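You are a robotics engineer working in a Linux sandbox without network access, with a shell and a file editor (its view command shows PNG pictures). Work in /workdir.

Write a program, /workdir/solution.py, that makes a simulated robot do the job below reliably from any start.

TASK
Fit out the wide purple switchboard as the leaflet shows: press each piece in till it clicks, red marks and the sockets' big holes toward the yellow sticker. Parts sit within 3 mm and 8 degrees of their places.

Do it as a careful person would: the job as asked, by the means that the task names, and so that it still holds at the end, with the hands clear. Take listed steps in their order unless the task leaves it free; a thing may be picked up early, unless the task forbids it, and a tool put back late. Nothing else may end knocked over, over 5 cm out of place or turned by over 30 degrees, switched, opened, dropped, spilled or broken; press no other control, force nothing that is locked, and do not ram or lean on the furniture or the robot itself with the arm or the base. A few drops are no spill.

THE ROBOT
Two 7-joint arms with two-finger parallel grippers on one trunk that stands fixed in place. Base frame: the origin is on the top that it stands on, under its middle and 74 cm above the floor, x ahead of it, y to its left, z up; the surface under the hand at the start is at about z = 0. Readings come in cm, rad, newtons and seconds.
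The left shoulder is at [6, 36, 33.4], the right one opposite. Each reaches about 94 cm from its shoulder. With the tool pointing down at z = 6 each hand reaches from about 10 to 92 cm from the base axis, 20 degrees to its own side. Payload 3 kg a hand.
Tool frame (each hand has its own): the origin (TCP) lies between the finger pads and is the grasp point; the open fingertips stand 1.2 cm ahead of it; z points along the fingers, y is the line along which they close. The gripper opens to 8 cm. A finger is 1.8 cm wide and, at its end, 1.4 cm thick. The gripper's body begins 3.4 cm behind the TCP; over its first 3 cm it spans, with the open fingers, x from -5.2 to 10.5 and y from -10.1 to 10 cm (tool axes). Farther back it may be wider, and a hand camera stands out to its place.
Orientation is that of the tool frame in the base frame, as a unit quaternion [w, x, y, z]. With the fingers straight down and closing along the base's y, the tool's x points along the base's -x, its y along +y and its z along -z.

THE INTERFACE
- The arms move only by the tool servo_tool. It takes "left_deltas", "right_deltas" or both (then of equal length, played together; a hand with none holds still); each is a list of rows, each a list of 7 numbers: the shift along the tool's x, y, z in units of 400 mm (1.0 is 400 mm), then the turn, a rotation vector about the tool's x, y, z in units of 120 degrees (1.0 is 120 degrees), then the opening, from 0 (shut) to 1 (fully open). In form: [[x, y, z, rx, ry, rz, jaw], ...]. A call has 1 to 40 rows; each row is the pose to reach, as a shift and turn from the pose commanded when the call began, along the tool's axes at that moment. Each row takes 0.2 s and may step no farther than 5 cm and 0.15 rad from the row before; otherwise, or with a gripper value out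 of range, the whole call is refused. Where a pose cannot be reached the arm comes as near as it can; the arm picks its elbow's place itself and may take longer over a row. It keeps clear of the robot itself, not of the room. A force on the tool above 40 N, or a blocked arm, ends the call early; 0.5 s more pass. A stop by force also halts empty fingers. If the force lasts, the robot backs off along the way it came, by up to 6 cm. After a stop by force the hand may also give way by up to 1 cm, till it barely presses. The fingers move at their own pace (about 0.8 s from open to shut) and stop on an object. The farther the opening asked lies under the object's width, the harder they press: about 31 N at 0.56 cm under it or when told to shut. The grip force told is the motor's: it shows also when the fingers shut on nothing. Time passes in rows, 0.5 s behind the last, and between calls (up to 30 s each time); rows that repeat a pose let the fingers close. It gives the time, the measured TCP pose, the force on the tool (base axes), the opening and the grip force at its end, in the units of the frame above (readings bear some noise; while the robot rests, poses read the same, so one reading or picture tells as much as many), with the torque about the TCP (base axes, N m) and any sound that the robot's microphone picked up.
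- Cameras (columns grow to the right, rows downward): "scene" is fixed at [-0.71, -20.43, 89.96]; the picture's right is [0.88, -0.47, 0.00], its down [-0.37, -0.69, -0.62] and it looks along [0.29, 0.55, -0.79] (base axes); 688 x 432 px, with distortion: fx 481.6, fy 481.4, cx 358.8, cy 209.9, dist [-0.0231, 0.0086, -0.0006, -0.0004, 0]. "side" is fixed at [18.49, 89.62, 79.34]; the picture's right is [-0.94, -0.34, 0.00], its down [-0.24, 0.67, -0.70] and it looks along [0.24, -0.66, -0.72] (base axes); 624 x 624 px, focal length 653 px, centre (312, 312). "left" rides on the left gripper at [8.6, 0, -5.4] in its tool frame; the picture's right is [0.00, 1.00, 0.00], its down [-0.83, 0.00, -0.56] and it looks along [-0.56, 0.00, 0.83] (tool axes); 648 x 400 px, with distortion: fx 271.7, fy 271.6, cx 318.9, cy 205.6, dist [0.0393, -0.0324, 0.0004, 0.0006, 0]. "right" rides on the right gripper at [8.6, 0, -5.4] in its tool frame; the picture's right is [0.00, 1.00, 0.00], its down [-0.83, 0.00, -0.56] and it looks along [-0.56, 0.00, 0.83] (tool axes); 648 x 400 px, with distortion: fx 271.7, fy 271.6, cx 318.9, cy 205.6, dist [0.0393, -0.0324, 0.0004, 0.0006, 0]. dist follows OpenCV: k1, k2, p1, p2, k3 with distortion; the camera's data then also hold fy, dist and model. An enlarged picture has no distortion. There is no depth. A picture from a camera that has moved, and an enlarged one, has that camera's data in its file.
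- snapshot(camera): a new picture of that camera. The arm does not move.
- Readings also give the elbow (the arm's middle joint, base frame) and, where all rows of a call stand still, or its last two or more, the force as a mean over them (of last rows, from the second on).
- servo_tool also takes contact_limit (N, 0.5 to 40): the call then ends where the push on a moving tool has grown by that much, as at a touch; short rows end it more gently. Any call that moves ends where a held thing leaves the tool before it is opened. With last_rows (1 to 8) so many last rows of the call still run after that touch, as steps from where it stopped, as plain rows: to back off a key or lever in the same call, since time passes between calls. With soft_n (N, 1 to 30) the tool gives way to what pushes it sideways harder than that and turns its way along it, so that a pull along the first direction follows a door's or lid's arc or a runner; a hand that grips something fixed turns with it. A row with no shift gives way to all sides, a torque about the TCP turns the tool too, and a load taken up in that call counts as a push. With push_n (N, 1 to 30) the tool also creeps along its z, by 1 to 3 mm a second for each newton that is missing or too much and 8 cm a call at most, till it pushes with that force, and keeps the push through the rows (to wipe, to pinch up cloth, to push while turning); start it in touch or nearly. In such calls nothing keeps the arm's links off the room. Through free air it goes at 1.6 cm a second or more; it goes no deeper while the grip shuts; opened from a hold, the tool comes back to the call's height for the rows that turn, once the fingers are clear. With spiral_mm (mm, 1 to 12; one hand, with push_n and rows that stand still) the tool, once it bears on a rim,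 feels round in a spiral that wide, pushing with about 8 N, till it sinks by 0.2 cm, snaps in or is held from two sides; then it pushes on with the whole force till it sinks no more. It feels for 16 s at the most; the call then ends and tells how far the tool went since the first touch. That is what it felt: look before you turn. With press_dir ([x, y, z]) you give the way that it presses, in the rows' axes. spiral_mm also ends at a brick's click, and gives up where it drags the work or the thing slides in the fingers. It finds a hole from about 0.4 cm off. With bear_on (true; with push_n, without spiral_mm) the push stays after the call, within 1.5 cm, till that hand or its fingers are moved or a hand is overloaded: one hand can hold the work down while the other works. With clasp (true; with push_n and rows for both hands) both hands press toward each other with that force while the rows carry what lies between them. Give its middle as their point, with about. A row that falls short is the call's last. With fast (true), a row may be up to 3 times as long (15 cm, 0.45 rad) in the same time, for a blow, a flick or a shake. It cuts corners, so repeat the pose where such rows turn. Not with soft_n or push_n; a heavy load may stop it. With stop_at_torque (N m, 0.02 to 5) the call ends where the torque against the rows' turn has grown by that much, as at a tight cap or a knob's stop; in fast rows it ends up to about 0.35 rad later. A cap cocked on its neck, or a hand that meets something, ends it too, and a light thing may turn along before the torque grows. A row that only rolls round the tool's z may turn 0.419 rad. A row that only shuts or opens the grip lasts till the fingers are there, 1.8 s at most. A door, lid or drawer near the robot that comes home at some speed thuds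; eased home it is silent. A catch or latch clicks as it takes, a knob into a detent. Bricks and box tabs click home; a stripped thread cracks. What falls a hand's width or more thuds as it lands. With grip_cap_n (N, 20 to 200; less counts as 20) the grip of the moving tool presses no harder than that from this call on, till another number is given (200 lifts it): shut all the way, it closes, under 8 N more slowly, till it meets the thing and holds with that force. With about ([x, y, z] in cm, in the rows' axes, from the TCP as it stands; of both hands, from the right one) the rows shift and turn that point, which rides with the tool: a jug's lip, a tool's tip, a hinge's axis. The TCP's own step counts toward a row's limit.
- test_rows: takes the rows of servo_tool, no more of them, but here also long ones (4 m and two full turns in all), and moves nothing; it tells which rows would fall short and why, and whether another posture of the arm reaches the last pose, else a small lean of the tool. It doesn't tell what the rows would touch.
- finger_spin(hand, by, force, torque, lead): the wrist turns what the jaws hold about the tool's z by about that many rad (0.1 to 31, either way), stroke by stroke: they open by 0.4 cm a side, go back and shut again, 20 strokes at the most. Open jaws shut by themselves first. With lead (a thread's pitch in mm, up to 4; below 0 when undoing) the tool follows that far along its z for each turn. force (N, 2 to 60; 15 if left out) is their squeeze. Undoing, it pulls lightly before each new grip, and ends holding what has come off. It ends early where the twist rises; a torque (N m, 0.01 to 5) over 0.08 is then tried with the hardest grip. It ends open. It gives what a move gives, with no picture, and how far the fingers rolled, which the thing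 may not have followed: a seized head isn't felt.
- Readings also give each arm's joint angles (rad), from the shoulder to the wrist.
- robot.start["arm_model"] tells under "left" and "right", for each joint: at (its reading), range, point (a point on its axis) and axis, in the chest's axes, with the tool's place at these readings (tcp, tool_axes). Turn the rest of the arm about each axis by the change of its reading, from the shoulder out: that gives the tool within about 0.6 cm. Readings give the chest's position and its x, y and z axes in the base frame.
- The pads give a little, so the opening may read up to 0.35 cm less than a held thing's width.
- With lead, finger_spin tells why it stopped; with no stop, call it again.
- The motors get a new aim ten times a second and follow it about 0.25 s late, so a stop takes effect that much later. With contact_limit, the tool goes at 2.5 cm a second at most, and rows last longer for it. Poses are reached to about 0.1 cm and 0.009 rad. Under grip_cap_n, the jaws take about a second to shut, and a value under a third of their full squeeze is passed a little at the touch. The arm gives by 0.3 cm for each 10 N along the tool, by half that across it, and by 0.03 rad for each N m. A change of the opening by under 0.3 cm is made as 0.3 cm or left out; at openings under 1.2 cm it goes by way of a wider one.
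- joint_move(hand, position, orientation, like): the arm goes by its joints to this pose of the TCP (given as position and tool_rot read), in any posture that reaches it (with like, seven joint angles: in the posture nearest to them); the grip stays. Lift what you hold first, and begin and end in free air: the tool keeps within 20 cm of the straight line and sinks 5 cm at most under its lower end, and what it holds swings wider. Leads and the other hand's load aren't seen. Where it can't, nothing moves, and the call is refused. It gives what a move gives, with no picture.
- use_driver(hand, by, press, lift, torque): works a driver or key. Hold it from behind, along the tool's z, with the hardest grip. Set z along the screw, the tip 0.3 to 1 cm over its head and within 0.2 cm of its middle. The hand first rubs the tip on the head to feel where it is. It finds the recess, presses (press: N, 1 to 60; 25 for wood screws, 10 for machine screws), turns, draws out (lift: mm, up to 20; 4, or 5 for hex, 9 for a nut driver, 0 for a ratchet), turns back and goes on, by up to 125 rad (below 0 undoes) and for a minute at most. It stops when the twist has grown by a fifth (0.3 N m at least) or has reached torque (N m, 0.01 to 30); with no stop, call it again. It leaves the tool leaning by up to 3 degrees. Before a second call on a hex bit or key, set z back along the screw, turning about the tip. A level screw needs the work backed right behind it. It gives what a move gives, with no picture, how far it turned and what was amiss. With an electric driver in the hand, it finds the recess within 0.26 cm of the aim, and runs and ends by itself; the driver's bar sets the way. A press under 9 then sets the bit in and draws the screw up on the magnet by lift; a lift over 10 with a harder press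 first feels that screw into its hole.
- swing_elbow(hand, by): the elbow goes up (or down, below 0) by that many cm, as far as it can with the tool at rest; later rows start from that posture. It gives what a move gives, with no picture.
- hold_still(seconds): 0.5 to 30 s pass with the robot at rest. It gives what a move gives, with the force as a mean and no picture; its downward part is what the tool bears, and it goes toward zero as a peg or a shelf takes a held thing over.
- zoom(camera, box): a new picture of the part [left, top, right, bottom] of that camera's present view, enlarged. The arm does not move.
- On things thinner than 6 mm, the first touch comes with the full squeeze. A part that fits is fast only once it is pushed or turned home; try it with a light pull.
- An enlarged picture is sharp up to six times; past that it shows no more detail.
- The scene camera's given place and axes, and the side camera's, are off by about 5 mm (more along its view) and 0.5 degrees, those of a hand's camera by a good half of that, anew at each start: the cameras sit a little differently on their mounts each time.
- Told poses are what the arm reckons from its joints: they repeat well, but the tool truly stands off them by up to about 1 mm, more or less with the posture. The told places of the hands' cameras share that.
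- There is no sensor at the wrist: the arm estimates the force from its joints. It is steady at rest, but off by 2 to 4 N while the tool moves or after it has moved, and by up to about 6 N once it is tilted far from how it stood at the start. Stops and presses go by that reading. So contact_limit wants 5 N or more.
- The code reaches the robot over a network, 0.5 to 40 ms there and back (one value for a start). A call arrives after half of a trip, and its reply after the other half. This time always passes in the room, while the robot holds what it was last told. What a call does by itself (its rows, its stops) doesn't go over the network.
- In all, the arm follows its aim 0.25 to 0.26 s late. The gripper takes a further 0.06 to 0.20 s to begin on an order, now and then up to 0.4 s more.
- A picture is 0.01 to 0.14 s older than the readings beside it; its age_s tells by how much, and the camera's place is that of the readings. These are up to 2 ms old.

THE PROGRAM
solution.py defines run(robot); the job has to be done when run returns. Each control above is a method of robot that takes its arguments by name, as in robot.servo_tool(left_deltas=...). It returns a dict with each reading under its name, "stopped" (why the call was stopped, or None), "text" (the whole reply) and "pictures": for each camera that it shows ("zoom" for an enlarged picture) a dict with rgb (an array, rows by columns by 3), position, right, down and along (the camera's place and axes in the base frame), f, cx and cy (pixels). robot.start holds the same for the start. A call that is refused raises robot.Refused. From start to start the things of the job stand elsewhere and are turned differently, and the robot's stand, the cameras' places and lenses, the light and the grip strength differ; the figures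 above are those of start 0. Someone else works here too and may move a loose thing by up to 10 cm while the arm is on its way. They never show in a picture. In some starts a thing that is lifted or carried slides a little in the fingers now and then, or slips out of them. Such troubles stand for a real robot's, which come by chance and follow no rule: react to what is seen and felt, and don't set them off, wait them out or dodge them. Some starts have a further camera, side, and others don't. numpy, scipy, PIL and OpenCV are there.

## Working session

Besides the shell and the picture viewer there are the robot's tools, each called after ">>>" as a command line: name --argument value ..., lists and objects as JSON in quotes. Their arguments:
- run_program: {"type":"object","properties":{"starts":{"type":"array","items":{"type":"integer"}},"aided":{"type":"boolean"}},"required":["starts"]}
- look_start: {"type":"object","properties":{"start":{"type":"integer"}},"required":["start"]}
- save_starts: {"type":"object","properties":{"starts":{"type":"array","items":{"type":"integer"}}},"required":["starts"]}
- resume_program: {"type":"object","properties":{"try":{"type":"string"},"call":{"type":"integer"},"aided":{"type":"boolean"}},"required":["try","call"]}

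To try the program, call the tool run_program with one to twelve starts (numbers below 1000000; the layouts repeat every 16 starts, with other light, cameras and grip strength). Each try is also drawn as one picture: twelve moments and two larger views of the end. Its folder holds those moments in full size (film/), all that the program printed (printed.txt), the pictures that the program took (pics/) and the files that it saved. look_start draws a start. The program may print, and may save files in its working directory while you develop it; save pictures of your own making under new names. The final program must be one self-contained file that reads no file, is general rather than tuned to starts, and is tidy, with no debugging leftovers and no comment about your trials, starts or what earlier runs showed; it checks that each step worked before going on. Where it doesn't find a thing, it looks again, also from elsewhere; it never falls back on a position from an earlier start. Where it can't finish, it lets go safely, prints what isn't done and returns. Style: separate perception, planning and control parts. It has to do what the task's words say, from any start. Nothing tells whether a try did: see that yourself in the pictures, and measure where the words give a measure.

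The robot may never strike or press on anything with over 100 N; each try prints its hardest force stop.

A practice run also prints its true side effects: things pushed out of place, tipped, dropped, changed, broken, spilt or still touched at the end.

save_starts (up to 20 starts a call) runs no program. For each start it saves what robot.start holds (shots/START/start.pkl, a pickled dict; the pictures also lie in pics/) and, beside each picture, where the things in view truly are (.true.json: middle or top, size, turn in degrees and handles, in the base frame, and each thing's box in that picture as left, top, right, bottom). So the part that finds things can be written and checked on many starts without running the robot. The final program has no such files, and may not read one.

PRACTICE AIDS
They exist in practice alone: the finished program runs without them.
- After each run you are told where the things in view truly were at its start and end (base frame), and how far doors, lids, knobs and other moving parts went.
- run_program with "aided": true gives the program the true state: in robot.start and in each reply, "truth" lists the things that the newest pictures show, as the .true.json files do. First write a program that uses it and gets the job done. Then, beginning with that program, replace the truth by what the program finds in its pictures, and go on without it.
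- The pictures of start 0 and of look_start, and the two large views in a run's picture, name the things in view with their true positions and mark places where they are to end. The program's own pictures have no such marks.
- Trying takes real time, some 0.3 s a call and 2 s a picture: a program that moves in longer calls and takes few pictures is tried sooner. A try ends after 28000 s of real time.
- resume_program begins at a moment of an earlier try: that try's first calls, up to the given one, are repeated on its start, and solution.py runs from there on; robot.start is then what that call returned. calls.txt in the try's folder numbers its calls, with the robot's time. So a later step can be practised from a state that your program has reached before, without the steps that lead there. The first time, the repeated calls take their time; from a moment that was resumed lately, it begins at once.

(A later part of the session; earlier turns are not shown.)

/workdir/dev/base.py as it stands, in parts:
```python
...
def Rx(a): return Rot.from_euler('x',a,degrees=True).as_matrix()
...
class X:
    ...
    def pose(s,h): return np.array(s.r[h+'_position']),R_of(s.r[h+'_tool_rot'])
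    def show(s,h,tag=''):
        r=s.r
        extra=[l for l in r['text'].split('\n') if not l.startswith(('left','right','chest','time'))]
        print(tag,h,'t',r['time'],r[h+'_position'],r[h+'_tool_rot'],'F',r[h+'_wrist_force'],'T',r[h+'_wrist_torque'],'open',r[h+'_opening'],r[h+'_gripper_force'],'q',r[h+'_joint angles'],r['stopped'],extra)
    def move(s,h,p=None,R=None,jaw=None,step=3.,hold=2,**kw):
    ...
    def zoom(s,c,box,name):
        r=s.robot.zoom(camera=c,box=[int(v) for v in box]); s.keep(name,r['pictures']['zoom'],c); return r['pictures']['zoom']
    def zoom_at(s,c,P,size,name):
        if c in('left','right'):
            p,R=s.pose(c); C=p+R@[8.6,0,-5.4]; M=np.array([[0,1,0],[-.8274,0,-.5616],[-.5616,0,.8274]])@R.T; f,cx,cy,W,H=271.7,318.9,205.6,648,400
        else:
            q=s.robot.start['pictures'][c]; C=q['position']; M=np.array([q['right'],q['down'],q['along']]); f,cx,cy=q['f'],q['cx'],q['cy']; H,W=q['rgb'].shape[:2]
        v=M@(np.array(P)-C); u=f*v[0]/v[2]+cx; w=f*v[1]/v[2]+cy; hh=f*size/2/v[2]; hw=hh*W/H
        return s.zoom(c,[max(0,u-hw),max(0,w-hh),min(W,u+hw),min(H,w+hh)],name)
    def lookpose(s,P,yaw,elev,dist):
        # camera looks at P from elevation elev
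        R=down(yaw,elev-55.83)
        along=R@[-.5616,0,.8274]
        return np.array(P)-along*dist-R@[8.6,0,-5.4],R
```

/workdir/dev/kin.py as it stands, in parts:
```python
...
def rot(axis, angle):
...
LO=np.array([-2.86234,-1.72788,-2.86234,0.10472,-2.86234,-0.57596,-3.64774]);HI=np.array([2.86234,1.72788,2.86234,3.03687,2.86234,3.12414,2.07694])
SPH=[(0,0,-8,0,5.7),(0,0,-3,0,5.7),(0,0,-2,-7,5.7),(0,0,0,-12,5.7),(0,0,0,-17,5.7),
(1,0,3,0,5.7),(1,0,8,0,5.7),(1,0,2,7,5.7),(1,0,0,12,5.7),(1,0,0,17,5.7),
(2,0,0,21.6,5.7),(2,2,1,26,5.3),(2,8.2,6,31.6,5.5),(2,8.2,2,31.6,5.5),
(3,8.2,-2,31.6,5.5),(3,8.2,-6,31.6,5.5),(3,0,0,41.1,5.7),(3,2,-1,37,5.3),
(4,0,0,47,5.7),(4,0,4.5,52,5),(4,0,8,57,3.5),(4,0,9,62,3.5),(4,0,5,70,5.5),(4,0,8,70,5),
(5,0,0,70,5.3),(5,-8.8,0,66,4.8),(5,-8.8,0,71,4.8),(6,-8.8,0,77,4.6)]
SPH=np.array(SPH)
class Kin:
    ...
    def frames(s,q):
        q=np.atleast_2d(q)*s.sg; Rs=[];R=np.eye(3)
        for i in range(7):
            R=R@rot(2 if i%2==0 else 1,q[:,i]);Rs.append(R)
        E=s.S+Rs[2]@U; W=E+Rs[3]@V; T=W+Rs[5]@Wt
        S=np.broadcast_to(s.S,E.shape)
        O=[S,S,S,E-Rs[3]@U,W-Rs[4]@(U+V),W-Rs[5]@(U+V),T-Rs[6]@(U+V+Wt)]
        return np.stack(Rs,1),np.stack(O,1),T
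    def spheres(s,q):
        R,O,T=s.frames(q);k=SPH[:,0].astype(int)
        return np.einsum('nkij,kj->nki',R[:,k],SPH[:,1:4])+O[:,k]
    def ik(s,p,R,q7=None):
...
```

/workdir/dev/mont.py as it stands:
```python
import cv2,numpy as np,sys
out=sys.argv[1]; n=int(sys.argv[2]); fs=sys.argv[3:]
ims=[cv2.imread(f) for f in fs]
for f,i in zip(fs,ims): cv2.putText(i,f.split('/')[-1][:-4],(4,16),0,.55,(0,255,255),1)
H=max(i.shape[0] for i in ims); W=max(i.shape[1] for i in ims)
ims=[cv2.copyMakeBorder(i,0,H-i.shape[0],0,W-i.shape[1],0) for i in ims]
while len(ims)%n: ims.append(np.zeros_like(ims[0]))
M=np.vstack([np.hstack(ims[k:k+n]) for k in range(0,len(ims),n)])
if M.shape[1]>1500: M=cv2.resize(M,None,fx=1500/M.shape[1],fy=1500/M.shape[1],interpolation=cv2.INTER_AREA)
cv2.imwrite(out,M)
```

View /tmp/a.png

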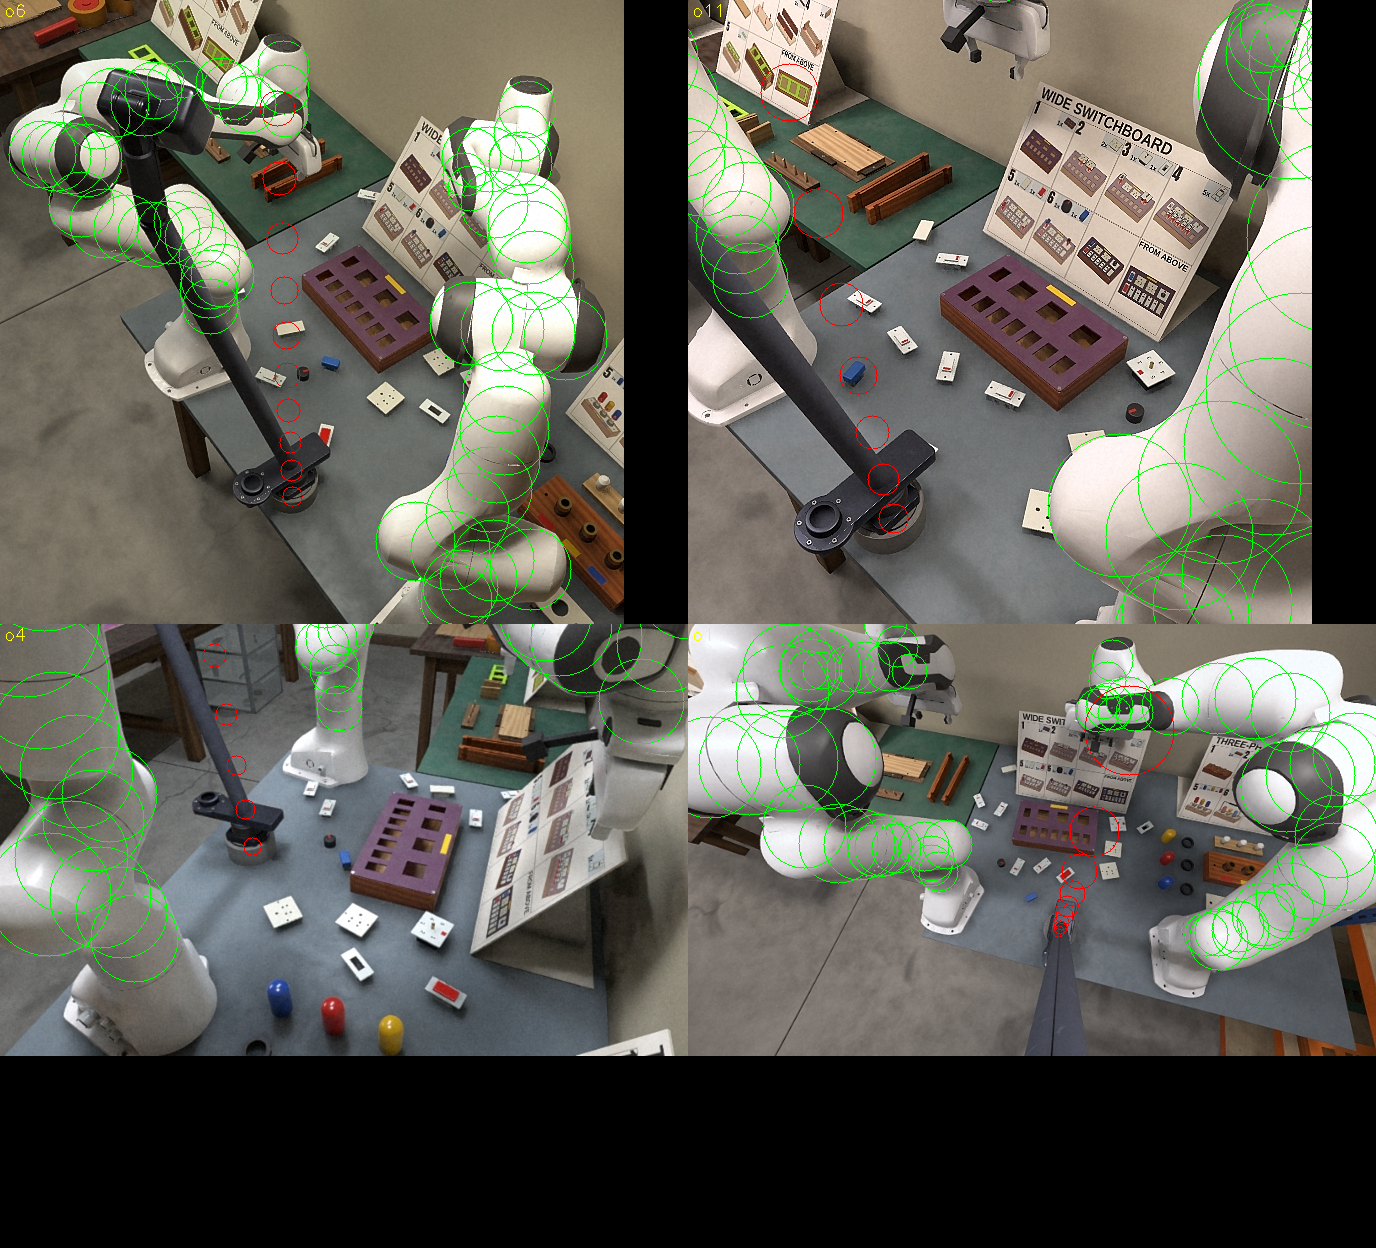

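```bash
cd /workdir; cat > dev/truth.py <<'E'
import json,glob
def things(s):
    d={}
    for f in glob.glob(f'/workdir/shots/{s}/pics/*.true.json'):
        for t in json.load(open(f))['things']: d[(t['name'],tuple(t['centre']))]=t
    return [d[k] for k in sorted(d)]
E
cat > dev/k3.py <<'E'
import sys;sys.path.insert(0,'dev')
from kin import *
from truth import things
def seg(P,a,b):
    a=np.array(a,float);d=np.array(b)-a;t=np.clip((P-a)@d/(d@d),0,1);return np.linalg.norm(P-a-t[...,None]*d,axis=-1)
HAND=np.array([(0,y,z,3.0) for y in(-7.5,-2.5,2.5,7.5) for z in(-6.4,-9.5)]+[(8.8,0,-6.8,2.2),(-3.7,0,-6,2.2),(0,4.5,-1,1.5),(0,-4.5,-1,1.5)])
def clear(k,q):
    C=k.spheres(q);r=SPH[:,4];R,O,T=k.frames(q)
    H=np.einsum('nij,kj->nki',R[:,6],HAND[:,:3])+T[:,None]
    A=np.concatenate([C,H],1);ra=np.r_[r,HAND[:,3]];link=np.r_[SPH[:,0],[7]*len(HAND)]
    far=link>=4; near=link<=1
    d=(np.linalg.norm(A[:,far,None]-A[:,None,near],axis=-1)-ra[far,None]-ra[None,near]).min((1,2))
    m=link>=2
    for y in(36,-36):
        d=np.minimum(d,(seg(A[:,m],(6,y,0),(6,y,12))-7.2-ra[m]).min(1));d=np.minimum(d,(seg(A[:,m],(6,y,0),(-2,y,0))-9-ra[m]).min(1))
        d=np.minimum(d,(seg(A[:,m],(6,y,12),(6,y,33))-6-ra[m]).min(1))
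    d=np.minimum(d,(seg(A,(-1,0,8),(-16,0,90))-2.2-ra).min(1));d=np.minimum(d,(seg(A,(-10,0,8),(4,0,8))-3-ra).min(1));d=np.minimum(d,(seg(A,(0,0,0),(0,0,3))-5-ra).min(1))
    return d
def down(y,p=0): return rot(2,np.radians(y))@rot(1,np.radians(p))@np.diag([-1.,1,-1])
K={h:Kin(h) for h in('left','right')}
def best(h,p,yaw):
    q=K[h].ik(np.array(p),down(yaw))
    q=q[((q>LO+.05)&(q<HI-.05)).all(1)&(q[:,3]>.8)]
    if not len(q):return -9,None
    c=clear(K[h],q);s=np.minimum(c,4)-.3*abs(q[:,2])-.3*abs(q[:,4]);i=s.argmax();return c[i],q[i]
np.set_printoptions(precision=1,suppress=True,linewidth=160)
for s in range(16):
    T=things(s);b=[t for t in T if 'purple' in t['name']][0]
    out=[]
    for t in T:
        if not any(w in t['name'] for w in('clip','fuse','regul','neon')):continue
        x,y,_=t['centre']
        r={h:[min(best(h,[x,y,z],t['yaw']+a)[0] for z in(2.1,9)) for a in(0,90,180,270)] for h in K}
        if max(min(r['left']),min(r['right']))<2: print(s,t['name'],x,y,t['yaw'],'L',np.array(r['left']),'R',np.array(r['right']))
    a=np.radians(b['yaw']);hs=[]
    for u,v in[(-10.5,3.7),(-10.5,-3.7),(-7,-3.7),(0,-3.7),(10.5,-3.7),(9.5,3.7)]:
        x=b['centre'][0]+u*np.cos(a)-v*np.sin(a);y=b['centre'][1]+u*np.sin(a)+v*np.cos(a)
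        hs.append('/'.join(''.join('+' if min(best(h,[x,y,z],b['yaw']+a_)[0] for z in(6.5,11))>2 else '-' for a_ in(0,90,180,270)) for h in K))
    print(s,'holes',b['centre'],hs)
E
time python3 dev/k3.py
```

```text
0 clip-in switch 15.0 25.2 -74.0 L [-9 -9 -9 -9] R [-2.4 -2.4  1.4 -2.4]
0 clip-in switch 21.5 39.4 59.0 L [-2.3 -2.3 -2.3 -2.3] R [ 0.4 -0.   0.1 -2.8]
0 fan regulator 10.4 9.7 147.0 L [-1.8  2.7 -1.8 -2.2] R [-1.8  2.7 -1.8 -2.2]
0 regulator knob 21.8 25.5 -139.0 L [1.7 1.3 1.7 2. ] R [1.7 1.3 1.7 6. ]
0 holes [37.7, 25.7, 2.5] ['++++/----', '++++/++++', '++++/++++', '++++/++++', '++++/++++', '++++/++++']
1 blue fuse 7.6 11.1 -140.0 L [3.6 0.3 0.3 0.3] R [3.6 0.3 0.3 0.3]
1 regulator knob 16.7 24.1 169.0 L [-2.2 -2.3 -2.3 -2.3] R [2.8 0.8 1.  0.8]
1 holes [33.3, 8.8, 2.5] ['++++/++++', '++++/++++', '++++/++++', '++++/++++', '++++/++++', '++++/++++']
2 clip-in socket 22.1 35.4 -174.0 L [-2.2 -2.2 -2.2 -2.2] R [ 3.  -1.4 -1.9 -1.4]
2 fuse holder 14.0 21.3 159.0 L [-1.8 -1.8 -1.8 -1.8] R [3.  1.9 2.1 1.9]
2 regulator knob 20.8 28.3 120.0 L [-1.8 -1.8 -1.8 -1.8] R [3.9 0.9 1.  0.9]
2 holes [36.5, 34.5, 2.5] ['++++/----', '++++/----', '++++/----', '++++/++++', '++++/++++', '++++/++++']
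3 clip-in switch 20.0 26.9 -160.0 L [-1.8 -1.8 -1.8 -1.8] R [1.4 1.6 1.4 3.4]
3 fuse holder 12.7 1.0 117.0 L [-2.8  0.2 -2.8 -2. ] R [-2.8  0.2 -2.8 -2. ]
3 holes [35.8, 13.2, 2.5] ['++++/++++', '++++/++++', '++++/++++', '++++/++++', '++++/++++', '++++/++++']
4 clip-in switch 3.2 23.2 -168.0 L [-9 -9 -9 -9] R [-3.2 -3.2 -3.2  0.5]
4 clip-in switch 10.0 17.3 -171.0 L [1.4 0.9 1.4 2.3] R [1.4 0.9 1.4 4. ]
4 regulator knob 14.7 7.0 34.0 L [-1.1 -0.7  3.9 -0.7] R [-1.1 -0.7  3.9 -0.7]
4 holes [31.5, 9.5, 2.5] ['++++/++++', '++++/++++', '++++/++++', '++++/++++', '++++/++++', '++++/++++']
5 blue fuse 15.4 27.3 -33.0 L [-9 -9 -9 -9] R [-5.  -4.6 -0.2 -4.6]
5 clip-in socket 15.4 -0.7 -59.0 L [0.8 1.4 0.8 3.4] R [0.8 1.4 0.8 3.4]
5 clip-in switch 22.1 43.9 47.0 L [0.  0.  0.1 0.1] R [-9 -9 -9 -9]
5 holes [36.5, 19.5, 2.5] ['++++/++++', '++++/++++', '++++/++++', '++++/++++', '++++/++++', '++++/++++']
6 clip-in blank 21.0 30.3 -112.0 L [-2.2 -2.3 -2.3 -2.2] R [-1.7 -2.1 -1.7  2.9]
6 clip-in switch 10.5 22.4 -152.0 L [-9 -9 -9 -9] R [-3.2 -3.6 -3.2  1.3]
6 clip-in switch 16.2 46.5 -107.0 L [-2.1 -2.2 -2.2 -2.2] R [-9 -9 -9 -9]
6 neon indicator 11.1 4.6 130.0 L [-4.5 -0.4 -4.5 -3.8] R [-4.5 -0.4 -4.5 -3.8]
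6 holes [37.7, 24.7, 2.5] ['++++/----', '++++/++++', '++++/++++', '++++/++++', '++++/++++', '++++/++++']
7 clip-in switch 21.9 27.8 -177.0 L [-0.  -0.1 -0.1 -0. ] R [4.7 1.8 1.8 1.8]
7 regulator knob 14.2 -18.6 -123.0 L [6.2 1.6 1.2 1.6] R [2.5 1.6 1.2 1.6]
7 holes [34.7, 13.4, 2.5] ['++++/++++', '++++/++++', '++++/++++', '++++/++++', '++++/++++', '++++/++++']
8 clip-in socket 18.1 -1.0 159.0 L [5.5 1.3 1.1 1.3] R [5.5 1.3 1.1 1.3]
8 clip-in switch 21.2 39.1 -166.0 L [-2.4 -2.3 -2.7 -2.3] R [ 0.3 -2.2 -2.7 -2.2]
8 clip-in switch 24.3 30.8 -179.0 L [2.1 1.8 1.5 1.8] R [4.  1.8 1.5 1.8]
8 holes [35.4, 12.9, 2.5] ['++++/++++', '++++/++++', '++++/++++', '++++/++++', '++++/++++', '++++/++++']
9 clip-in switch 17.6 26.3 170.0 L [-2.3 -2.3 -2.4 -2.2] R [ 2.7 -0.8 -0.7 -0.8]
9 neon indicator 6.7 -7.4 33.0 L [-4.8 -0.8 -4.8 -4.3] R [-4.8 -0.8 -4.8 -4.3]
9 holes [40.8, 10.9, 2.5] ['++++/++++', '++++/++++', '++++/++++', '++++/++++', '++++/++++', '++++/++++']
10 blue fuse 19.0 -1.2 -109.0 L [2.  1.7 2.  6.3] R [2.  1.7 2.  6.3]
10 clip-in switch 17.3 47.7 -108.0 L [-2.2 -2.2 -2.2 -2.2] R [-9 -9 -9 -9]
10 clip-in switch 19.6 29.2 52.0 L [-2.4 -2.4 -2.3 -2.6] R [-2.2  2.2 -2.2 -2.6]
10 fuse holder 15.7 7.4 47.0 L [0.6 0.9 4.8 0.9] R [0.6 0.9 4.  0.9]
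10 holes [36.5, 24.5, 2.5] ['++++/++++', '++++/++++', '++++/++++', '++++/++++', '++++/++++', '++++/++++']
11 blue fuse 11.8 21.7 -76.0 L [-2.6 -2.4 -2.3 -2.3] R [-2.6 -2.1  2.4 -2.1]
11 clip-in switch 23.3 33.3 -173.0 L [-0.9 -0.7 -0.7 -0.9] R [ 4.4  0.3 -0.   0.3]
11 neon indicator 9.5 4.7 -171.0 L [-0.7 -2.4 -1.8 -2.4] R [-0.7 -2.4 -1.8 -2.4]
11 holes [37.8, 7.7, 2.5] ['++++/++++', '++++/++++', '++++/++++', '++++/++++', '++++/++++', '++++/++++']
12 blue fuse 7.9 22.9 101.0 L [-9 -9 -9 -9] R [ 0.1 -4.4 -4.9 -4.4]
12 clip-in socket 2.6 -11.4 167.0 L [-1.9 -2.2 -1.9  2.6] R [-1.9 -2.2 -1.9  2.6]
12 clip-in switch 14.7 6.2 67.0 L [2.4 1.8 3.9 1.8] R [2.4 1.8 3.9 1.8]
12 clip-in switch 16.9 23.8 122.0 L [-2.1 -2.1 -2.1 -2.1] R [ 3.3 -1.1 -1.6 -1.1]
12 clip-in switch 24.2 35.6 59.0 L [0.4 0.5 0.5 0.6] R [2.1 4.4 2.1 1.7]
12 holes [31.3, 11.6, 2.5] ['++++/++++', '++++/++++', '++++/++++', '++++/++++', '++++/++++', '++++/++++']
13 clip-in blank 12.2 25.0 -20.0 L [-9 -9 -9 -9] R [-1.1 -1.7 -0.6 -1.7]
13 clip-in socket 11.6 -0.6 120.0 L [-1.5 -0.2 -1.5 -0.1] R [-1.5 -0.2 -1.5 -0.1]
13 clip-in socket 14.7 -23.5 138.0 L [-2.4  2.2 -2.4 -2.8] R [-2.4 -2.3 -2.4 -2.8]
13 clip-in switch 19.8 38.0 49.0 L [-9 -9 -9 -9] R [-0.1 -0.7  0.5 -5.1]
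13 holes [30.4, 10.4, 2.5] ['++++/++++', '++++/++++', '++++/++++', '++++/++++', '++++/++++', '++++/++++']
14 blue fuse 14.7 -0.4 -20.0 L [-1.5 -1.7  2.1 -1.7] R [-1.5 -1.7  2.1 -1.7]
14 clip-in switch 17.9 27.9 46.0 L [-9 -9 -9 -9] R [-3.1  1.4 -3.1 -3.5]
14 clip-in switch 24.1 36.7 72.0 L [0.4 0.4 0.4 0.3] R [1.2 4.  1.2 0.9]
14 holes [31.5, 9.5, 2.5] ['++++/++++', '++++/++++', '++++/++++', '++++/++++', '++++/++++', '++++/++++']
15 clip-in socket 17.4 -0.4 -101.0 L [ 0.1 -0.2  0.1  4.6] R [ 0.1 -0.2  0.1  4.6]
15 clip-in switch 13.7 22.7 64.0 L [-2.3 -2.4 -2.3 -2.3] R [-0.1  2.6 -0.1  0. ]
15 clip-in switch 23.8 38.4 -86.0 L [ 0.1 -0.2  0.1  0.1] R [ 0.3 -0.2  0.3  2.5]
15 neon indicator 12.9 -11.0 -153.0 L [1.  0.7 1.  5.4] R [1.  0.7 1.  5.4]
15 holes [36.5, 14.5, 2.5] ['++++/++++', '++++/++++', '++++/++++', '++++/++++', '++++/++++', '++++/++++']
real	0m13.835s
user	0m13.655s
sys	0m0.264s
```

```bash
cd /workdir; cat > dev/geo1.py <<'E'
import sys;sys.path.insert(0,'dev')
import pickle,cv2,numpy as np
from scipy.optimize import least_squares
from scipy.spatial.transform import Rotation as Rot
from scipy.ndimage import map_coordinates,gaussian_filter1d
np.set_printoptions(precision=3,suppress=True,linewidth=160)
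def load(run,name):
    d=dict(pickle.load(open(f'runs/{run}/log.pkl','rb'))[name]); d['rgb']=cv2.imread(f'runs/{run}/{name}.png')[...,::-1].astype(np.float32); return d
def proj(p,P,dl):
    M=np.array([p['right'],p['down'],p['along']]); v=(P-p['position'])@M.T-dl[:3]; v=v@Rot.from_rotvec(dl[3:6]).as_matrix()
    x=v[:,:2]/v[:,2:]
    if 'dist' in p:
        k1,k2,p1,p2,_=p['dist'];r=(x*x).sum(1);a,b=x.T
        x=np.stack([a*(1+k1*r+k2*r*r)+2*p1*a*b+p2*(r+2*a*a),b*(1+k1*r+k2*r*r)+p1*(r+2*b*b)+2*p2*a*b],1)
    return x*[p['f'],p.get('fy',p['f'])]+[p['cx'],p['cy']]+(dl[6] if len(dl)>6 else 0)
def rect(cx,cy,w,h,sg):
    P=[];N=[];T=[]
    for n in([1,0],[-1,0],[0,1],[0,-1]):
        n=np.array(n);t=np.array([-n[1],n[0]]);L=abs(t)@[w,h]
        for s in np.linspace(-.4,.4,8 if sg<0 else 24): P.append([cx,cy]+n*[w/2,h/2]+t*s*L);N.append(n*sg);T.append(t)
    return [np.c_[a,np.zeros(len(a))] for a in(P,N,T)]
def model(g):
    rs=[rect(0,0,28,16,1)]+[rect(g[0]+g[1]*i,g[2],g[3],g[4],-1) for i in range(-3,4)]+[rect(g[5],g[6],g[3],g[4],-1)]+[rect(g[7+i],g[10],g[11],g[12],-1) for i in range(3)]+[rect(g[13],g[14],g[15],g[16],-1)]
    return [np.concatenate(a) for a in zip(*rs)]
def measure(p,uv,n,rng,w):
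    s=np.arange(-rng-2,rng+2.01,.5);t=n[:,::-1]*[1,-1]
    X=uv[:,None,None]+s[None,:,None,None]*n[:,None,None]+np.arange(-2,3)[None,None,:,None]*t[:,None,None]
    pr=np.stack([map_coordinates(p['rgb'][...,c],[X[...,1],X[...,0]],order=1).mean(2) for c in range(3)],-1)
    g=gaussian_filter1d(pr,1.5,axis=1,order=1); sc=np.sqrt(np.maximum(-g@w,0)*np.linalg.norm(g,axis=-1))
    i=sc[:,2:-2].argmax(1)+2;k=np.arange(len(i));a,b,c=sc[k,i-1],sc[k,i],sc[k,i+1]
    return s[i]+.25*(a-c)/np.minimum(a-2*b+c,-1e-6),b
if __name__=='__main__':
    V=[load('004_start0',n) for n in 'bz0 bz1 bz2 bz3 bq0 bq1 bq2 bq3 b0 b1'.split()]
    g0=np.array([0,3.5,-3.7,2.3,3.7,-10.5,3.7,-4.5,2.5,9.5,3.7,3.9,3.9,0,7.1,6,1.2])
    x=np.r_[np.zeros(7),37.7,25.7,5,np.radians(-93),g0,np.zeros(3*len(V))]
    def world(x,k):
        P,N,T=model(x[11:28]);R=Rot.from_euler('z',x[10]).as_matrix();return P@R.T+x[7:10]+x[28+3*k:31+3*k],N@R.T,T@R.T
    for rng in(.7,.5,.3,.15,.1,.08):
        ms=[]
        for k,p in enumerate(V):
            P,N,T=world(x,k);uv=proj(p,P,x[:7]);t=proj(p,P+.01*T,x[:7])-uv;t/=np.linalg.norm(t,axis=1)[:,None];n=t[:,::-1]*[1,-1]
            n*=np.sign(((proj(p,P+.01*N,x[:7])-uv)*n).sum(1))[:,None]
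            off,sc=measure(p,uv,n,rng*p['f']/24,np.array([.3,-1,.8]))
            ok=(sc>1.5)&(uv>8).all(1)&(uv<[640,390]).all(1)
            if rng<.2: ok&=(((P-p['position'])*N).sum(1)>0)|(np.arange(len(P))>=len(P)-32)
            ms.append((ok,uv+off[:,None]*n,n))
        def res(x): return np.concatenate([((proj(p,world(x,k)[0],x[:7])-u)*n).sum(1)[ok]/.3 for k,(p,(ok,u,n)) in enumerate(zip(V,ms))]+[x[28:]/.02])
        r=least_squares(res,x,loss='cauchy',f_scale=max(1,rng*10),max_nfev=15);x=r.x
        print(rng,np.median(abs(r.fun))*.3,x[:7],x[7:10],np.degrees(x[10]),'\n',x[11:28])
    print(x[28:].reshape(-1,3)); np.save('/tmp/cal_left0.npy',x[:7])
    for k in(0,1):
        im=V[k]['rgb'][...,::-1].astype(np.uint8).copy()
        for u in proj(V[k],world(x,k)[0],x[:7]): cv2.circle(im,(int(round(u[0])),int(round(u[1]))),1,(0,255,0),-1)
        cv2.imwrite(f'/tmp/o{k}.png',im)
E
time python3 dev/geo1.py;  python3 dev/mont.py /tmp/a.png 2 /tmp/o0.png /tmp/o1.png
```

```text
0.7 0.35966694530726323 [-0.064 -0.018  0.036  0.003 -0.011  0.016 -0.001] [37.652 25.811  5.039] -93.94674769119345 
 [  0.013   3.606  -3.959   2.269   3.675 -10.628   3.657  -4.531   2.484   9.404   3.488   3.917   3.905  -0.008   7.11    6.015   1.147]
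0.5 0.1521820311381526 [-0.247 -0.156  0.039 -0.003 -0.003  0.003  0.005] [37.685 25.845  5.06 ] -93.11820054495561 
 [  0.027   3.608  -3.993   2.268   3.667 -10.804   3.042  -5.055   1.823   9.141   3.013   3.873   3.866   0.031   7.08    6.048   1.123]
0.3 0.1257754951482175 [-0.284 -0.208  0.044 -0.003 -0.004 -0.    -0.485] [37.653 25.812  5.046] -92.96549356175744 
 [  0.012   3.608  -3.993   2.269   3.667 -10.815   3.011  -5.098   1.818   9.126   3.014   3.872   3.868   0.014   7.083   6.04    1.123]
0.15 0.09093718359671817 [-0.299 -0.211  0.04  -0.003 -0.003 -0.001 -0.419] [37.644 25.815  5.057] -92.90854743212489 
 [  0.016   3.61   -3.992   2.28    3.674 -10.821   3.031  -5.107   1.822   9.139   7.299   3.896  12.428   0.016   7.086   6.044   1.123]
0.1 0.08907098900924075 [-0.298 -0.213  0.041 -0.003 -0.003 -0.001 -0.389] [37.644 25.815  5.056] -92.91455253818215 
 [  0.016   3.61   -3.992   2.28    3.675 -10.821   3.033  -5.109   1.822   9.143  -0.652   3.901  -3.475   0.016   7.086   6.044   1.123]
0.08 0.08874925349014198 [-0.294 -0.215  0.04  -0.003 -0.003 -0.001 -0.394] [37.644 25.815  5.057] -92.92615004722992 
 [  0.016   3.61   -3.992   2.28    3.675 -10.822   3.032  -2.431   2.454   3.448  -0.575  -0.272  -3.321   0.015   7.086   6.045   1.123]
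[[ 0.004  0.01  -0.007]
 [ 0.008 -0.015  0.005]
 [-0.004  0.003 -0.017]
 [-0.002 -0.007  0.012]
 [ 0.004  0.009 -0.029]
 [ 0.004  0.003 -0.001]
 [-0.007  0.016  0.021]
 [ 0.003 -0.006  0.011]
 [-0.006 -0.001 -0.007]
 [-0.004 -0.026  0.   ]]
real	2m22.629s
user	2m27.958s
sys	0m0.188s
```

View /tmp/a.png

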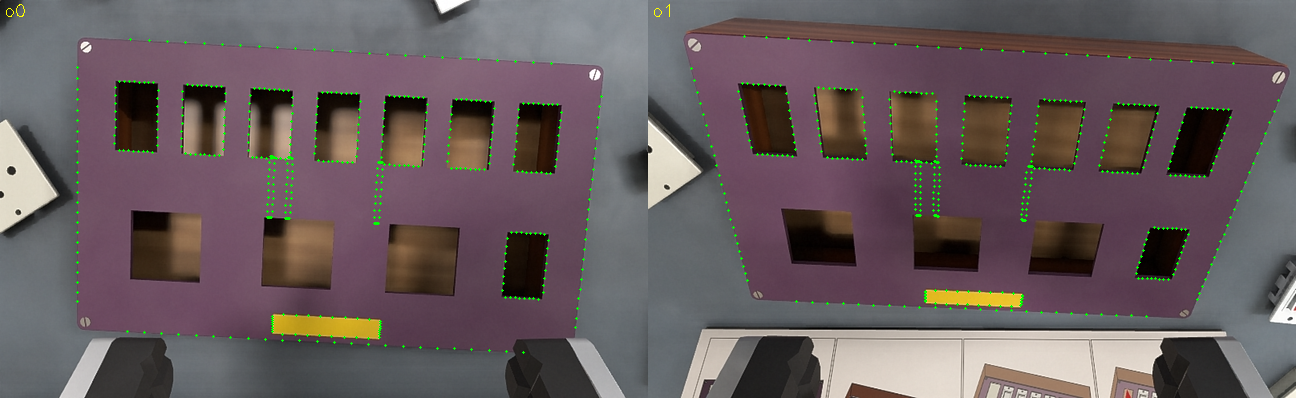

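```bash
cd /workdir; cat dev/base.py dev/kin.py > solution.py; cat >> solution.py <<'E'
def quat(R):
    q=Rot.from_matrix(R).as_quat(); return [q[3],q[0],q[1],q[2]]
def run(robot):
    x=X(robot); K={h:Kin(h) for h in('left','right')}
    def jm(h,p,R,pref=None):
        q=K[h].ik(np.array(p,float),R); c=abs(q[:,2])+abs(q[:,4]) if pref is None else abs(q-pref).sum(1); q=q[c.argmin()]
        q0=np.array(x.r[h+'_joint angles']); t=time.time()
        try: x.r=robot.joint_move(hand=h,position=[float(v) for v in p],orientation=quat(R),like=q.tolist())
        except robot.Refused as e: print('REF',e); return
        print('want',np.array(p),q,'dq',abs(q-q0).max(),'real',time.time()-t); x.show(h,'jm')
        x.r=robot.hold_still(seconds=.5); x.show(h,'  hold')
    def test(h,poses):
        p0,R0=x.pose(h); rows=[[*(R0.T@(np.array(p)-p0)/40),*(Rot.from_matrix(R0.T@R).as_rotvec()/np.radians(120)),1] for p,R in poses]
        t=time.time(); r=robot.test_rows(**{h+'_deltas':np.array(rows).tolist()}); print(time.time()-t,r)
    jm('left',[35,62,30],down(30))
    x.zoom('left',[100,260,260,400],'Lf0'); x.zoom('left',[390,260,550,400],'Lf1'); x.zoom('left',[130,200,520,400],'Lf')
    B=[37.7,25.7,5]
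    jm('right',[42,-5,30],down(0))
    for i,(yaw,el,d) in enumerate([(45,80,26),(0,60,24),(-45,70,26),(100,75,26)]):
        p,R=x.lookpose(B,yaw,el,d); jm('right',p,R)
        x.zoom_at('right',B,22,f'bz{i}')
    x.zoom('right',[100,260,260,400],'Rf0'); x.zoom('right',[390,260,550,400],'Rf1'); x.zoom('right',[130,200,520,400],'Rf')
    jm('right',[24,24,14],down(131)); 
    test('right',[([21.8,25.5,8],down(131)),([21.8,25.5,1.8],down(131))])
    test('right',[([15,25.2,9],down(106)),([15,25.2,2.1],down(106))])
    test('right',[([15,25.2,9],down(16)),([15,25.2,2.1],down(16))])
    test('right',[([21.5,39.4,9],down(59)),([21.5,39.4,2.1],down(59))])
    test('right',[([21.5,39.4,9],down(59)),([21.5,52,2.1],down(59))])
    jm('right',[21.8,25.5,9],down(131)); x.zoom_at('right',[21.8,25.5,1.5],6,'kn_pre')
    x.move('right',[21.8,25.5,2.1],down(131),jaw=.55); x.move('right',jaw=0); x.move('right',[21.8,25.5,12]); x.zoom_at('right',[21.8,25.5,11],5,'kn_held')
    S=np.array([38,0,22.])
    jm('right',S,down(90))
    jm('left',[42,35,30],down(-20))
    p,R=x.lookpose(S-[0,0,1],-90,0,26); jm('left',p,R)
    x.zoom_at('left',S-[0,0,.8],5.5,'kn_b')
    x.move('right',S,down(0));x.r=robot.hold_still(seconds=.5); x.zoom_at('left',S+[0,0,6],18,'hand_a')
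    x.move('right',S,Rx(75)@down(0)); x.r=robot.hold_still(seconds=.5); x.zoom_at('left',S,5,'kn_c'); x.zoom_at('left',S,22,'hand_c')
    x.move('left',[42,35,30],down(-20))
    x.move('right',S,down(0))
    for i,(P,yaw,el) in enumerate([([0,0,8],180,10),([0,0,8],150,45),([6,36,12],130,20)]):
        p,R=x.lookpose(P,yaw,el,38); jm('right',p,R); x.zoom_at('right',P,30,f'm{i}')
E
```

```text
(no output)
```

>>> run_program --starts '[0]'

```text
start 0: the program ran to its end; ended at 66 s after 59 calls; force stops 0; side effects: sb knob is still touched; picture: runs/006_start0/film.png
truly, at the start (base frame, cm): wide purple switchboard middle [37.7, 25.7, 2.5], turned -93.0 degrees; clip-in switch middle [21.5, 39.4, 1.1], turned 59.0 degrees; clip-in switch middle [47.3, 49.3, 1.1], turned -97.0 degrees; clip-in switch middle [23.5, 32.2, 1.1], turned 116.0 degrees; clip-in switch middle [15.0, 25.2, 1.1], turned -74.0 degrees; clip-in switch middle [34.8, 48.4, 1.1], turned -159.0 degrees; clip-in blank middle [59.0, 53.4, 0.9], turned -113.0 degrees; neon indicator middle [21.4, 17.1, 1.1], turned 142.0 degrees; clip-in socket middle [25.5, 2.1, 0.8], turned 50.0 degrees; clip-in socket middle [36.7, 4.8, 0.8], turned 32.0 degrees; fan regulator middle [10.4, 9.7, 2.0], turned 147.0 degrees; fuse holder middle [45.2, -4.4, 0.9], turned 110.0 degrees; regulator knob middle [21.8, 25.5, 0.9], turned -139.0 degrees; blue fuse middle [23.3, 11.0, 1.4], turned -75.0 degrees; switchboard leaflet middle [61.9, 24.5, 13.3], turned -90.0 degrees; yellow lamp dome middle [44.0, -15.0, 2.9], turned -90.0 degrees
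truly, at the end (base frame, cm): wide purple switchboard middle [37.7, 25.7, 2.5], turned -93.0 degrees; clip-in switch middle [21.5, 39.4, 1.1], turned 59.0 degrees; clip-in switch middle [47.3, 49.3, 1.1], turned -97.0 degrees; clip-in switch middle [23.5, 32.2, 1.1], turned 116.0 degrees; clip-in switch middle [15.0, 25.2, 1.1], turned -74.0 degrees; clip-in switch middle [34.8, 48.4, 1.1], turned -159.0 degrees; clip-in blank middle [59.0, 53.4, 0.9], turned -113.0 degrees; neon indicator middle [21.4, 17.1, 1.1], turned 142.0 degrees; clip-in socket middle [25.5, 2.1, 0.8], turned 50.0 degrees; clip-in socket middle [36.7, 4.8, 0.8], turned 32.0 degrees; fan regulator middle [10.4, 9.7, 2.0], turned 147.0 degrees; fuse holder middle [45.2, -4.4, 0.9], turned 110.0 degrees; regulator knob middle [22.0, 17.0, 24.7], turned -140.0 degrees; blue fuse middle [23.3, 11.0, 1.4], turned -75.0 degrees; switchboard leaflet middle [61.9, 24.5, 13.3], turned -90.0 degrees; blue lamp dome middle [27.0, -15.0, 2.9], turned -90.0 degrees
 q [1.325, -1.014, -1.312, 2.974, 0.003, 0.375, -1.447] None []
  hold left t 35.6 [37.94, 16.7, 25.05] [0.332, 0.623, 0.627, -0.33] F [3.3, 2.6, 0.0] T [-0.19, 0.2, -0.24] open 8.0 0.0 q [1.323, -1.012, -1.311, 2.972, 0.003, 0.375, -1.445] None []
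move right t 39.1 [38.0, 0.02, 21.97] [0.003, -0.003, 1.0, 0.0] F [-0.9, -2.0, 0.5] T [0.23, -0.12, -0.1] open 2.51 30.9 q [0.531, -0.035, 0.316, 2.429, 0.01, 0.744, 0.833] None []
move right t 43.2 [38.01, 0.01, 22.08] [0.003, 0.003, 0.794, 0.608] F [0.8, -0.8, 0.8] T [0.29, -0.1, 0.16] open 2.51 30.5 q [0.565, -0.01, 0.01, 2.662, 1.979, 1.068, -1.11] None []
move left t 47.6 [42.17, 34.97, 30.06] [0.002, 0.177, 0.984, 0.0] F [-0.2, -0.3, -0.5] T [-0.06, -0.11, 0.0] open 8.0 0.0 q [0.384, -0.579, -0.347, 2.688, -0.22, 1.014, -0.148] None []
move right t 50.7 [38.01, -0.01, 21.98] [-0.001, -0.002, 1.0, 0.002] F [-0.1, -1.2, -0.6] T [0.25, -0.06, -0.05] open 2.51 31.0 q [0.524, -0.035, 0.319, 2.428, 0.021, 0.745, 0.824] None []
want [27.556 -0.    17.007] [ 0.949  0.213 -0.149  2.276  0.587  1.332 -2.694] dq 3.5176266666666667 real 11.579246520996094
jm right t 56.3 [27.55, 0.0, 16.97] [-0.002, 0.921, -0.002, -0.39] F [0.5, 0.0, -1.0] T [0.37, -0.01, -0.13] open 2.51 30.7 q [0.923, 0.213, -0.124, 2.279, 0.588, 1.326, -2.691] None []
  hold right t 57.3 [27.55, 0.01, 16.97] [-0.002, 0.921, -0.002, -0.389] F [0.4, 0.0, -0.8] T [0.37, -0.03, -0.14] open 2.51 31.7 q [0.923, 0.213, -0.124, 2.279, 0.588, 1.325, -2.691] None []
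want [15.075 -8.703 31.183] [ 1.178 -0.872 -0.035  2.875  0.179  1.125 -1.539] dq 1.152352631578947 real 5.565127372741699
jm right t 59.9 [15.06, -8.72, 31.19] [-0.025, 0.962, -0.258, -0.092] F [-0.8, 0.0, 0.6] T [0.08, -0.15, 0.08] open 2.51 31.2 q [1.178, -0.874, -0.035, 2.876, 0.18, 1.124, -1.539] None []
  hold right t 60.9 [15.07, -8.71, 31.2] [-0.026, 0.961, -0.258, -0.092] F [-0.8, 0.1, 0.4] T [0.08, -0.15, 0.08] open 2.51 30.5 q [1.178, -0.874, -0.035, 2.876, 0.182, 1.124, -1.541] None []
want [22.438 16.409 25.655] [-0.358  0.561  1.541  2.391  0.02   0.459 -1.187] dq 1.5759145665505014 real 7.53769326210022
jm right t 65.0 [22.44, 16.46, 25.69] [-0.131, 0.862, -0.402, -0.281] F [-0.8, -1.4, -2.4] T [0.43, -0.12, -0.11] open 2.51 30.8 q [-0.358, 0.572, 1.539, 2.391, 0.002, 0.456, -1.175] None []
  hold right t 66.0 [22.44, 16.45, 25.67] [-0.131, 0.862, -0.402, -0.28] F [-0.8, -2.0, -2.6] T [0.49, -0.12, -0.13] open 2.51 30.5 q [-0.358, 0.572, 1.539, 2.391, 0.002, 0.456, -1.175] None []
```

```bash
cd /workdir/runs/006_start0; head -36 printed.txt | cut -c1-700 | sed -e 's/ F \[.*q \[/ q [/'; M="python3 /workdir/dev/mont.py"; $M /tmp/a.png 3 Lf0.png Lf1.png Rf.png kn_pre.png kn_held.png kn_b.png kn_c.png hand_a.png hand_c.png m0.png m1.png m2.png
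```

```text
want [35 62 30] [-0.671 -0.449 -0.058  2.615 -0.031  0.974 -0.183] dq 0.33203897122121834 real 1.3972406387329102
jm left t 1.3 [34.93, 61.99, 30.03] [0.001, -0.259, 0.966, -0.001] q [-0.654, -0.452, -0.077, 2.616, -0.037, 0.974, -0.18] None []
  hold left t 2.3 [34.97, 62.0, 29.98] [-0.001, -0.259, 0.966, 0.0] q [-0.656, -0.449, -0.073, 2.615, -0.038, 0.976, -0.176] None []
want [42 -5 30] [ 0.774 -0.179 -0.061  2.36  -0.013  0.96   0.721] dq 0.45568940761730925 real 1.5210554599761963
jm right t 3.8 [41.98, -4.98, 30.02] [0.001, 0.0, 1.0, 0.001] q [0.794, -0.182, -0.08, 2.361, -0.017, 0.956, 0.724] None []
  hold right t 4.8 [41.97, -4.97, 30.01] [0.0, 0.0, 1.0, 0.0] q [0.794, -0.18, -0.08, 2.36, -0.017, 0.96, 0.724] None []
want [38.493 26.493 22.157] [ 1.064  1.019 -0.02   0.724  0.128  1.806  0.269] dq 1.635882820181702 real 3.4603652954101562
jm right t 8.1 [38.47, 26.51, 22.16] [-0.194, -0.373, 0.904, -0.08] q [1.04, 1.018, 0.035, 0.726, 0.087, 1.803, 0.286] None []
  hold right t 9.1 [38.49, 26.49, 22.16] [-0.193, -0.373, 0.904, -0.08] q [1.04, 1.018, 0.035, 0.728, 0.087, 1.803, 0.286] None []
want [33.886 25.7   19.774] [1.05  0.547 0.097 1.642 0.019 0.986 1.123] dq 0.9136844588040438 real 1.8797862529754639
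jm right t 11.3 [33.88, 25.72, 19.82] [-0.034, -0.001, 0.999, 0.0] q [1.052, 0.545, 0.094, 1.644, 0.016, 0.983, 1.124] None []
  hold right t 12.3 [33.89, 25.72, 19.8] [-0.034, -0.001, 0.999, 0.0] q [1.052, 0.546, 0.094, 1.642, 0.016, 0.984, 1.122] None []
want [36.374 27.026 22.091] [0.987 0.539 0.104 1.625 0.231 0.922 1.725] dq 0.6034245614035083 real 1.5748863220214844
jm right t 13.9 [36.44, 27.03, 22.15] [-0.114, 0.382, 0.916, 0.046] q [0.998, 0.539, 0.091, 1.621, 0.237, 0.927, 1.728] None []
  hold right t 14.9 [36.42, 27.02, 22.12] [-0.113, 0.38, 0.917, 0.046] q [0.998, 0.539, 0.091, 1.621, 0.237, 0.927, 1.724] None []
want [37.766 25.328 22.19 ] [ 1.212  0.745 -0.1    1.216 -0.124  1.458 -0.585] dq 2.3085340350877193 real 3.0378358364105225
jm right t 18.7 [37.75, 25.32, 22.23] [0.106, 0.756, -0.633, 0.127] q [1.175, 0.74, -0.044, 1.222, -0.159, 1.457, -0.569] None []
  hold right t 19.7 [37.76, 25.33, 22.23] [0.106, 0.756, -0.634, 0.126] q [1.175, 0.74, -0.044, 1.222, -0.159, 1.456, -0.567] None []
REF it found no way there; nothing moved
0.2492969036102295 {'stopped': None, 'text': 'every row is in reach', 'every row is in reach': '', 'pictures': {}}
0.35191941261291504 {'stopped': None, 'text': 'right hand would fall short: row 1, 2 (row 1: the arm would meet the other arm; short by 8.5 cm and 0.105 rad; no clear posture reaches the last pose from here; it does with the tool turned by [0.262, 0.454, 0.0] rad about the base axes)', 'right hand would fall short': 'row 1, 2 (row 1: the arm would meet the other arm; short by 8.5 cm and 0.105 rad; no clear posture reaches the last pose from here; it does with the tool turned by [0.262, 0.454, 0.0] rad about the base axes)', 'pictures': {}}
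0.5020606517791748 {'stopped': None, 'text': 'right hand would fall short: row 1, 2 (row 1: the arm would meet the other arm; short by 6.9 cm and 0.384 rad; no clear posture reaches the last pose from here)', 'right hand would fall short': 'row 1, 2 (row 1: the arm would meet the other arm; short by 6.9 cm and 0.384 rad; no clear posture reaches the last pose from here)', 'pictures': {}}
0.31165266036987305 {'stopped': None, 'text': 'right hand would fall short: row 1, 2 (row 1: the arm would meet the other arm; short by 12.6 cm and 0.401 rad; no clear posture reaches the last pose from here)', 'right hand would fall short': 'row 1, 2 (row 1: the arm would meet the other arm; short by 12.6 cm and 0.401 rad; no clear posture reaches the last pose from here)', 'pictures': {}}
0.3273494243621826 {'stopped': None, 'text': 'right hand would fall short: row 1, 2 (row 1: the arm would meet the other arm; short by 12.6 cm and 0.401 rad; no clear posture reaches the last pose from here)', 'right hand would fall short': 'row 1, 2 (row 1: the arm would meet the other arm; short by 12.6 cm and 0.401 rad; no clear posture reaches the last pose from here)', 'pictures': {}}
REF it found no way there; nothing moved
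move right t 23.2 [21.8, 25.39, 2.02] [0.003, 0.91, -0.416, 0.002] q [0.923, 0.806, 0.407, 1.82, -0.51, 0.628, -0.646] None []
move right t 24.5 [21.8, 25.39, 2.02] [0.003, 0.91, -0.416, 0.002] q [0.923, 0.806, 0.407, 1.82, -0.51, 0.627, -0.646] None []
move right t 26.2 [21.77, 25.49, 12.03] [0.003, 0.91, -0.416, 0.002] q [0.848, 0.611, 0.508, 1.869, -0.412, 0.775, -0.703] None []
want [38.  0. 22.] [ 0.606 -0.034  0.238  2.427  0.012  0.748 -0.735] dq 0.6446964932620343 real 3.404506206512451
jm right t 27.9 [37.99, 0.01, 22.02] [0.001, -0.707, 0.708, -0.002] q [0.571, -0.035, 0.276, 2.428, 0.009, 0.747, -0.73] None []
  hold right t 28.9 [37.99, 0.02, 22.01] [-0.001, 0.707, -0.707, 0.002] q [0.571, -0.035, 0.276, 2.428, 0.009, 0.747, -0.731] None []
want [42 35 30] [ 0.003 -0.551  0.024  2.696  0.015  0.996 -0.333] dq 0.6573150642883274 real 3.2309648990631104
jm left t 30.7 [41.97, 34.94, 29.95] [-0.002, 0.173, 0.985, 0.001] q [0.005, -0.548, 0.024, 2.695, 0.012, 1.0, -0.328] None []
  hold left t 31.7 [41.96, 34.99, 29.97] [-0.002, 0.172, 0.985, -0.001] q [0.003, -0.55, 0.023, 2.695, 0.014, 1.0, -0.33] None []
want [38.    16.702 25.084] [ 1.326 -1.019 -1.318  2.97  -0.014  0.382 -1.438] dq 1.3413799214177187 real 5.799837589263916
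jm left t 34.6 [37.93, 16.67, 25.05] [0.332, 0.623, 0.626, -0.331] q [1.325, -1.014, -1.312, 2.974, 0.003, 0.375, -1.447] None []
```

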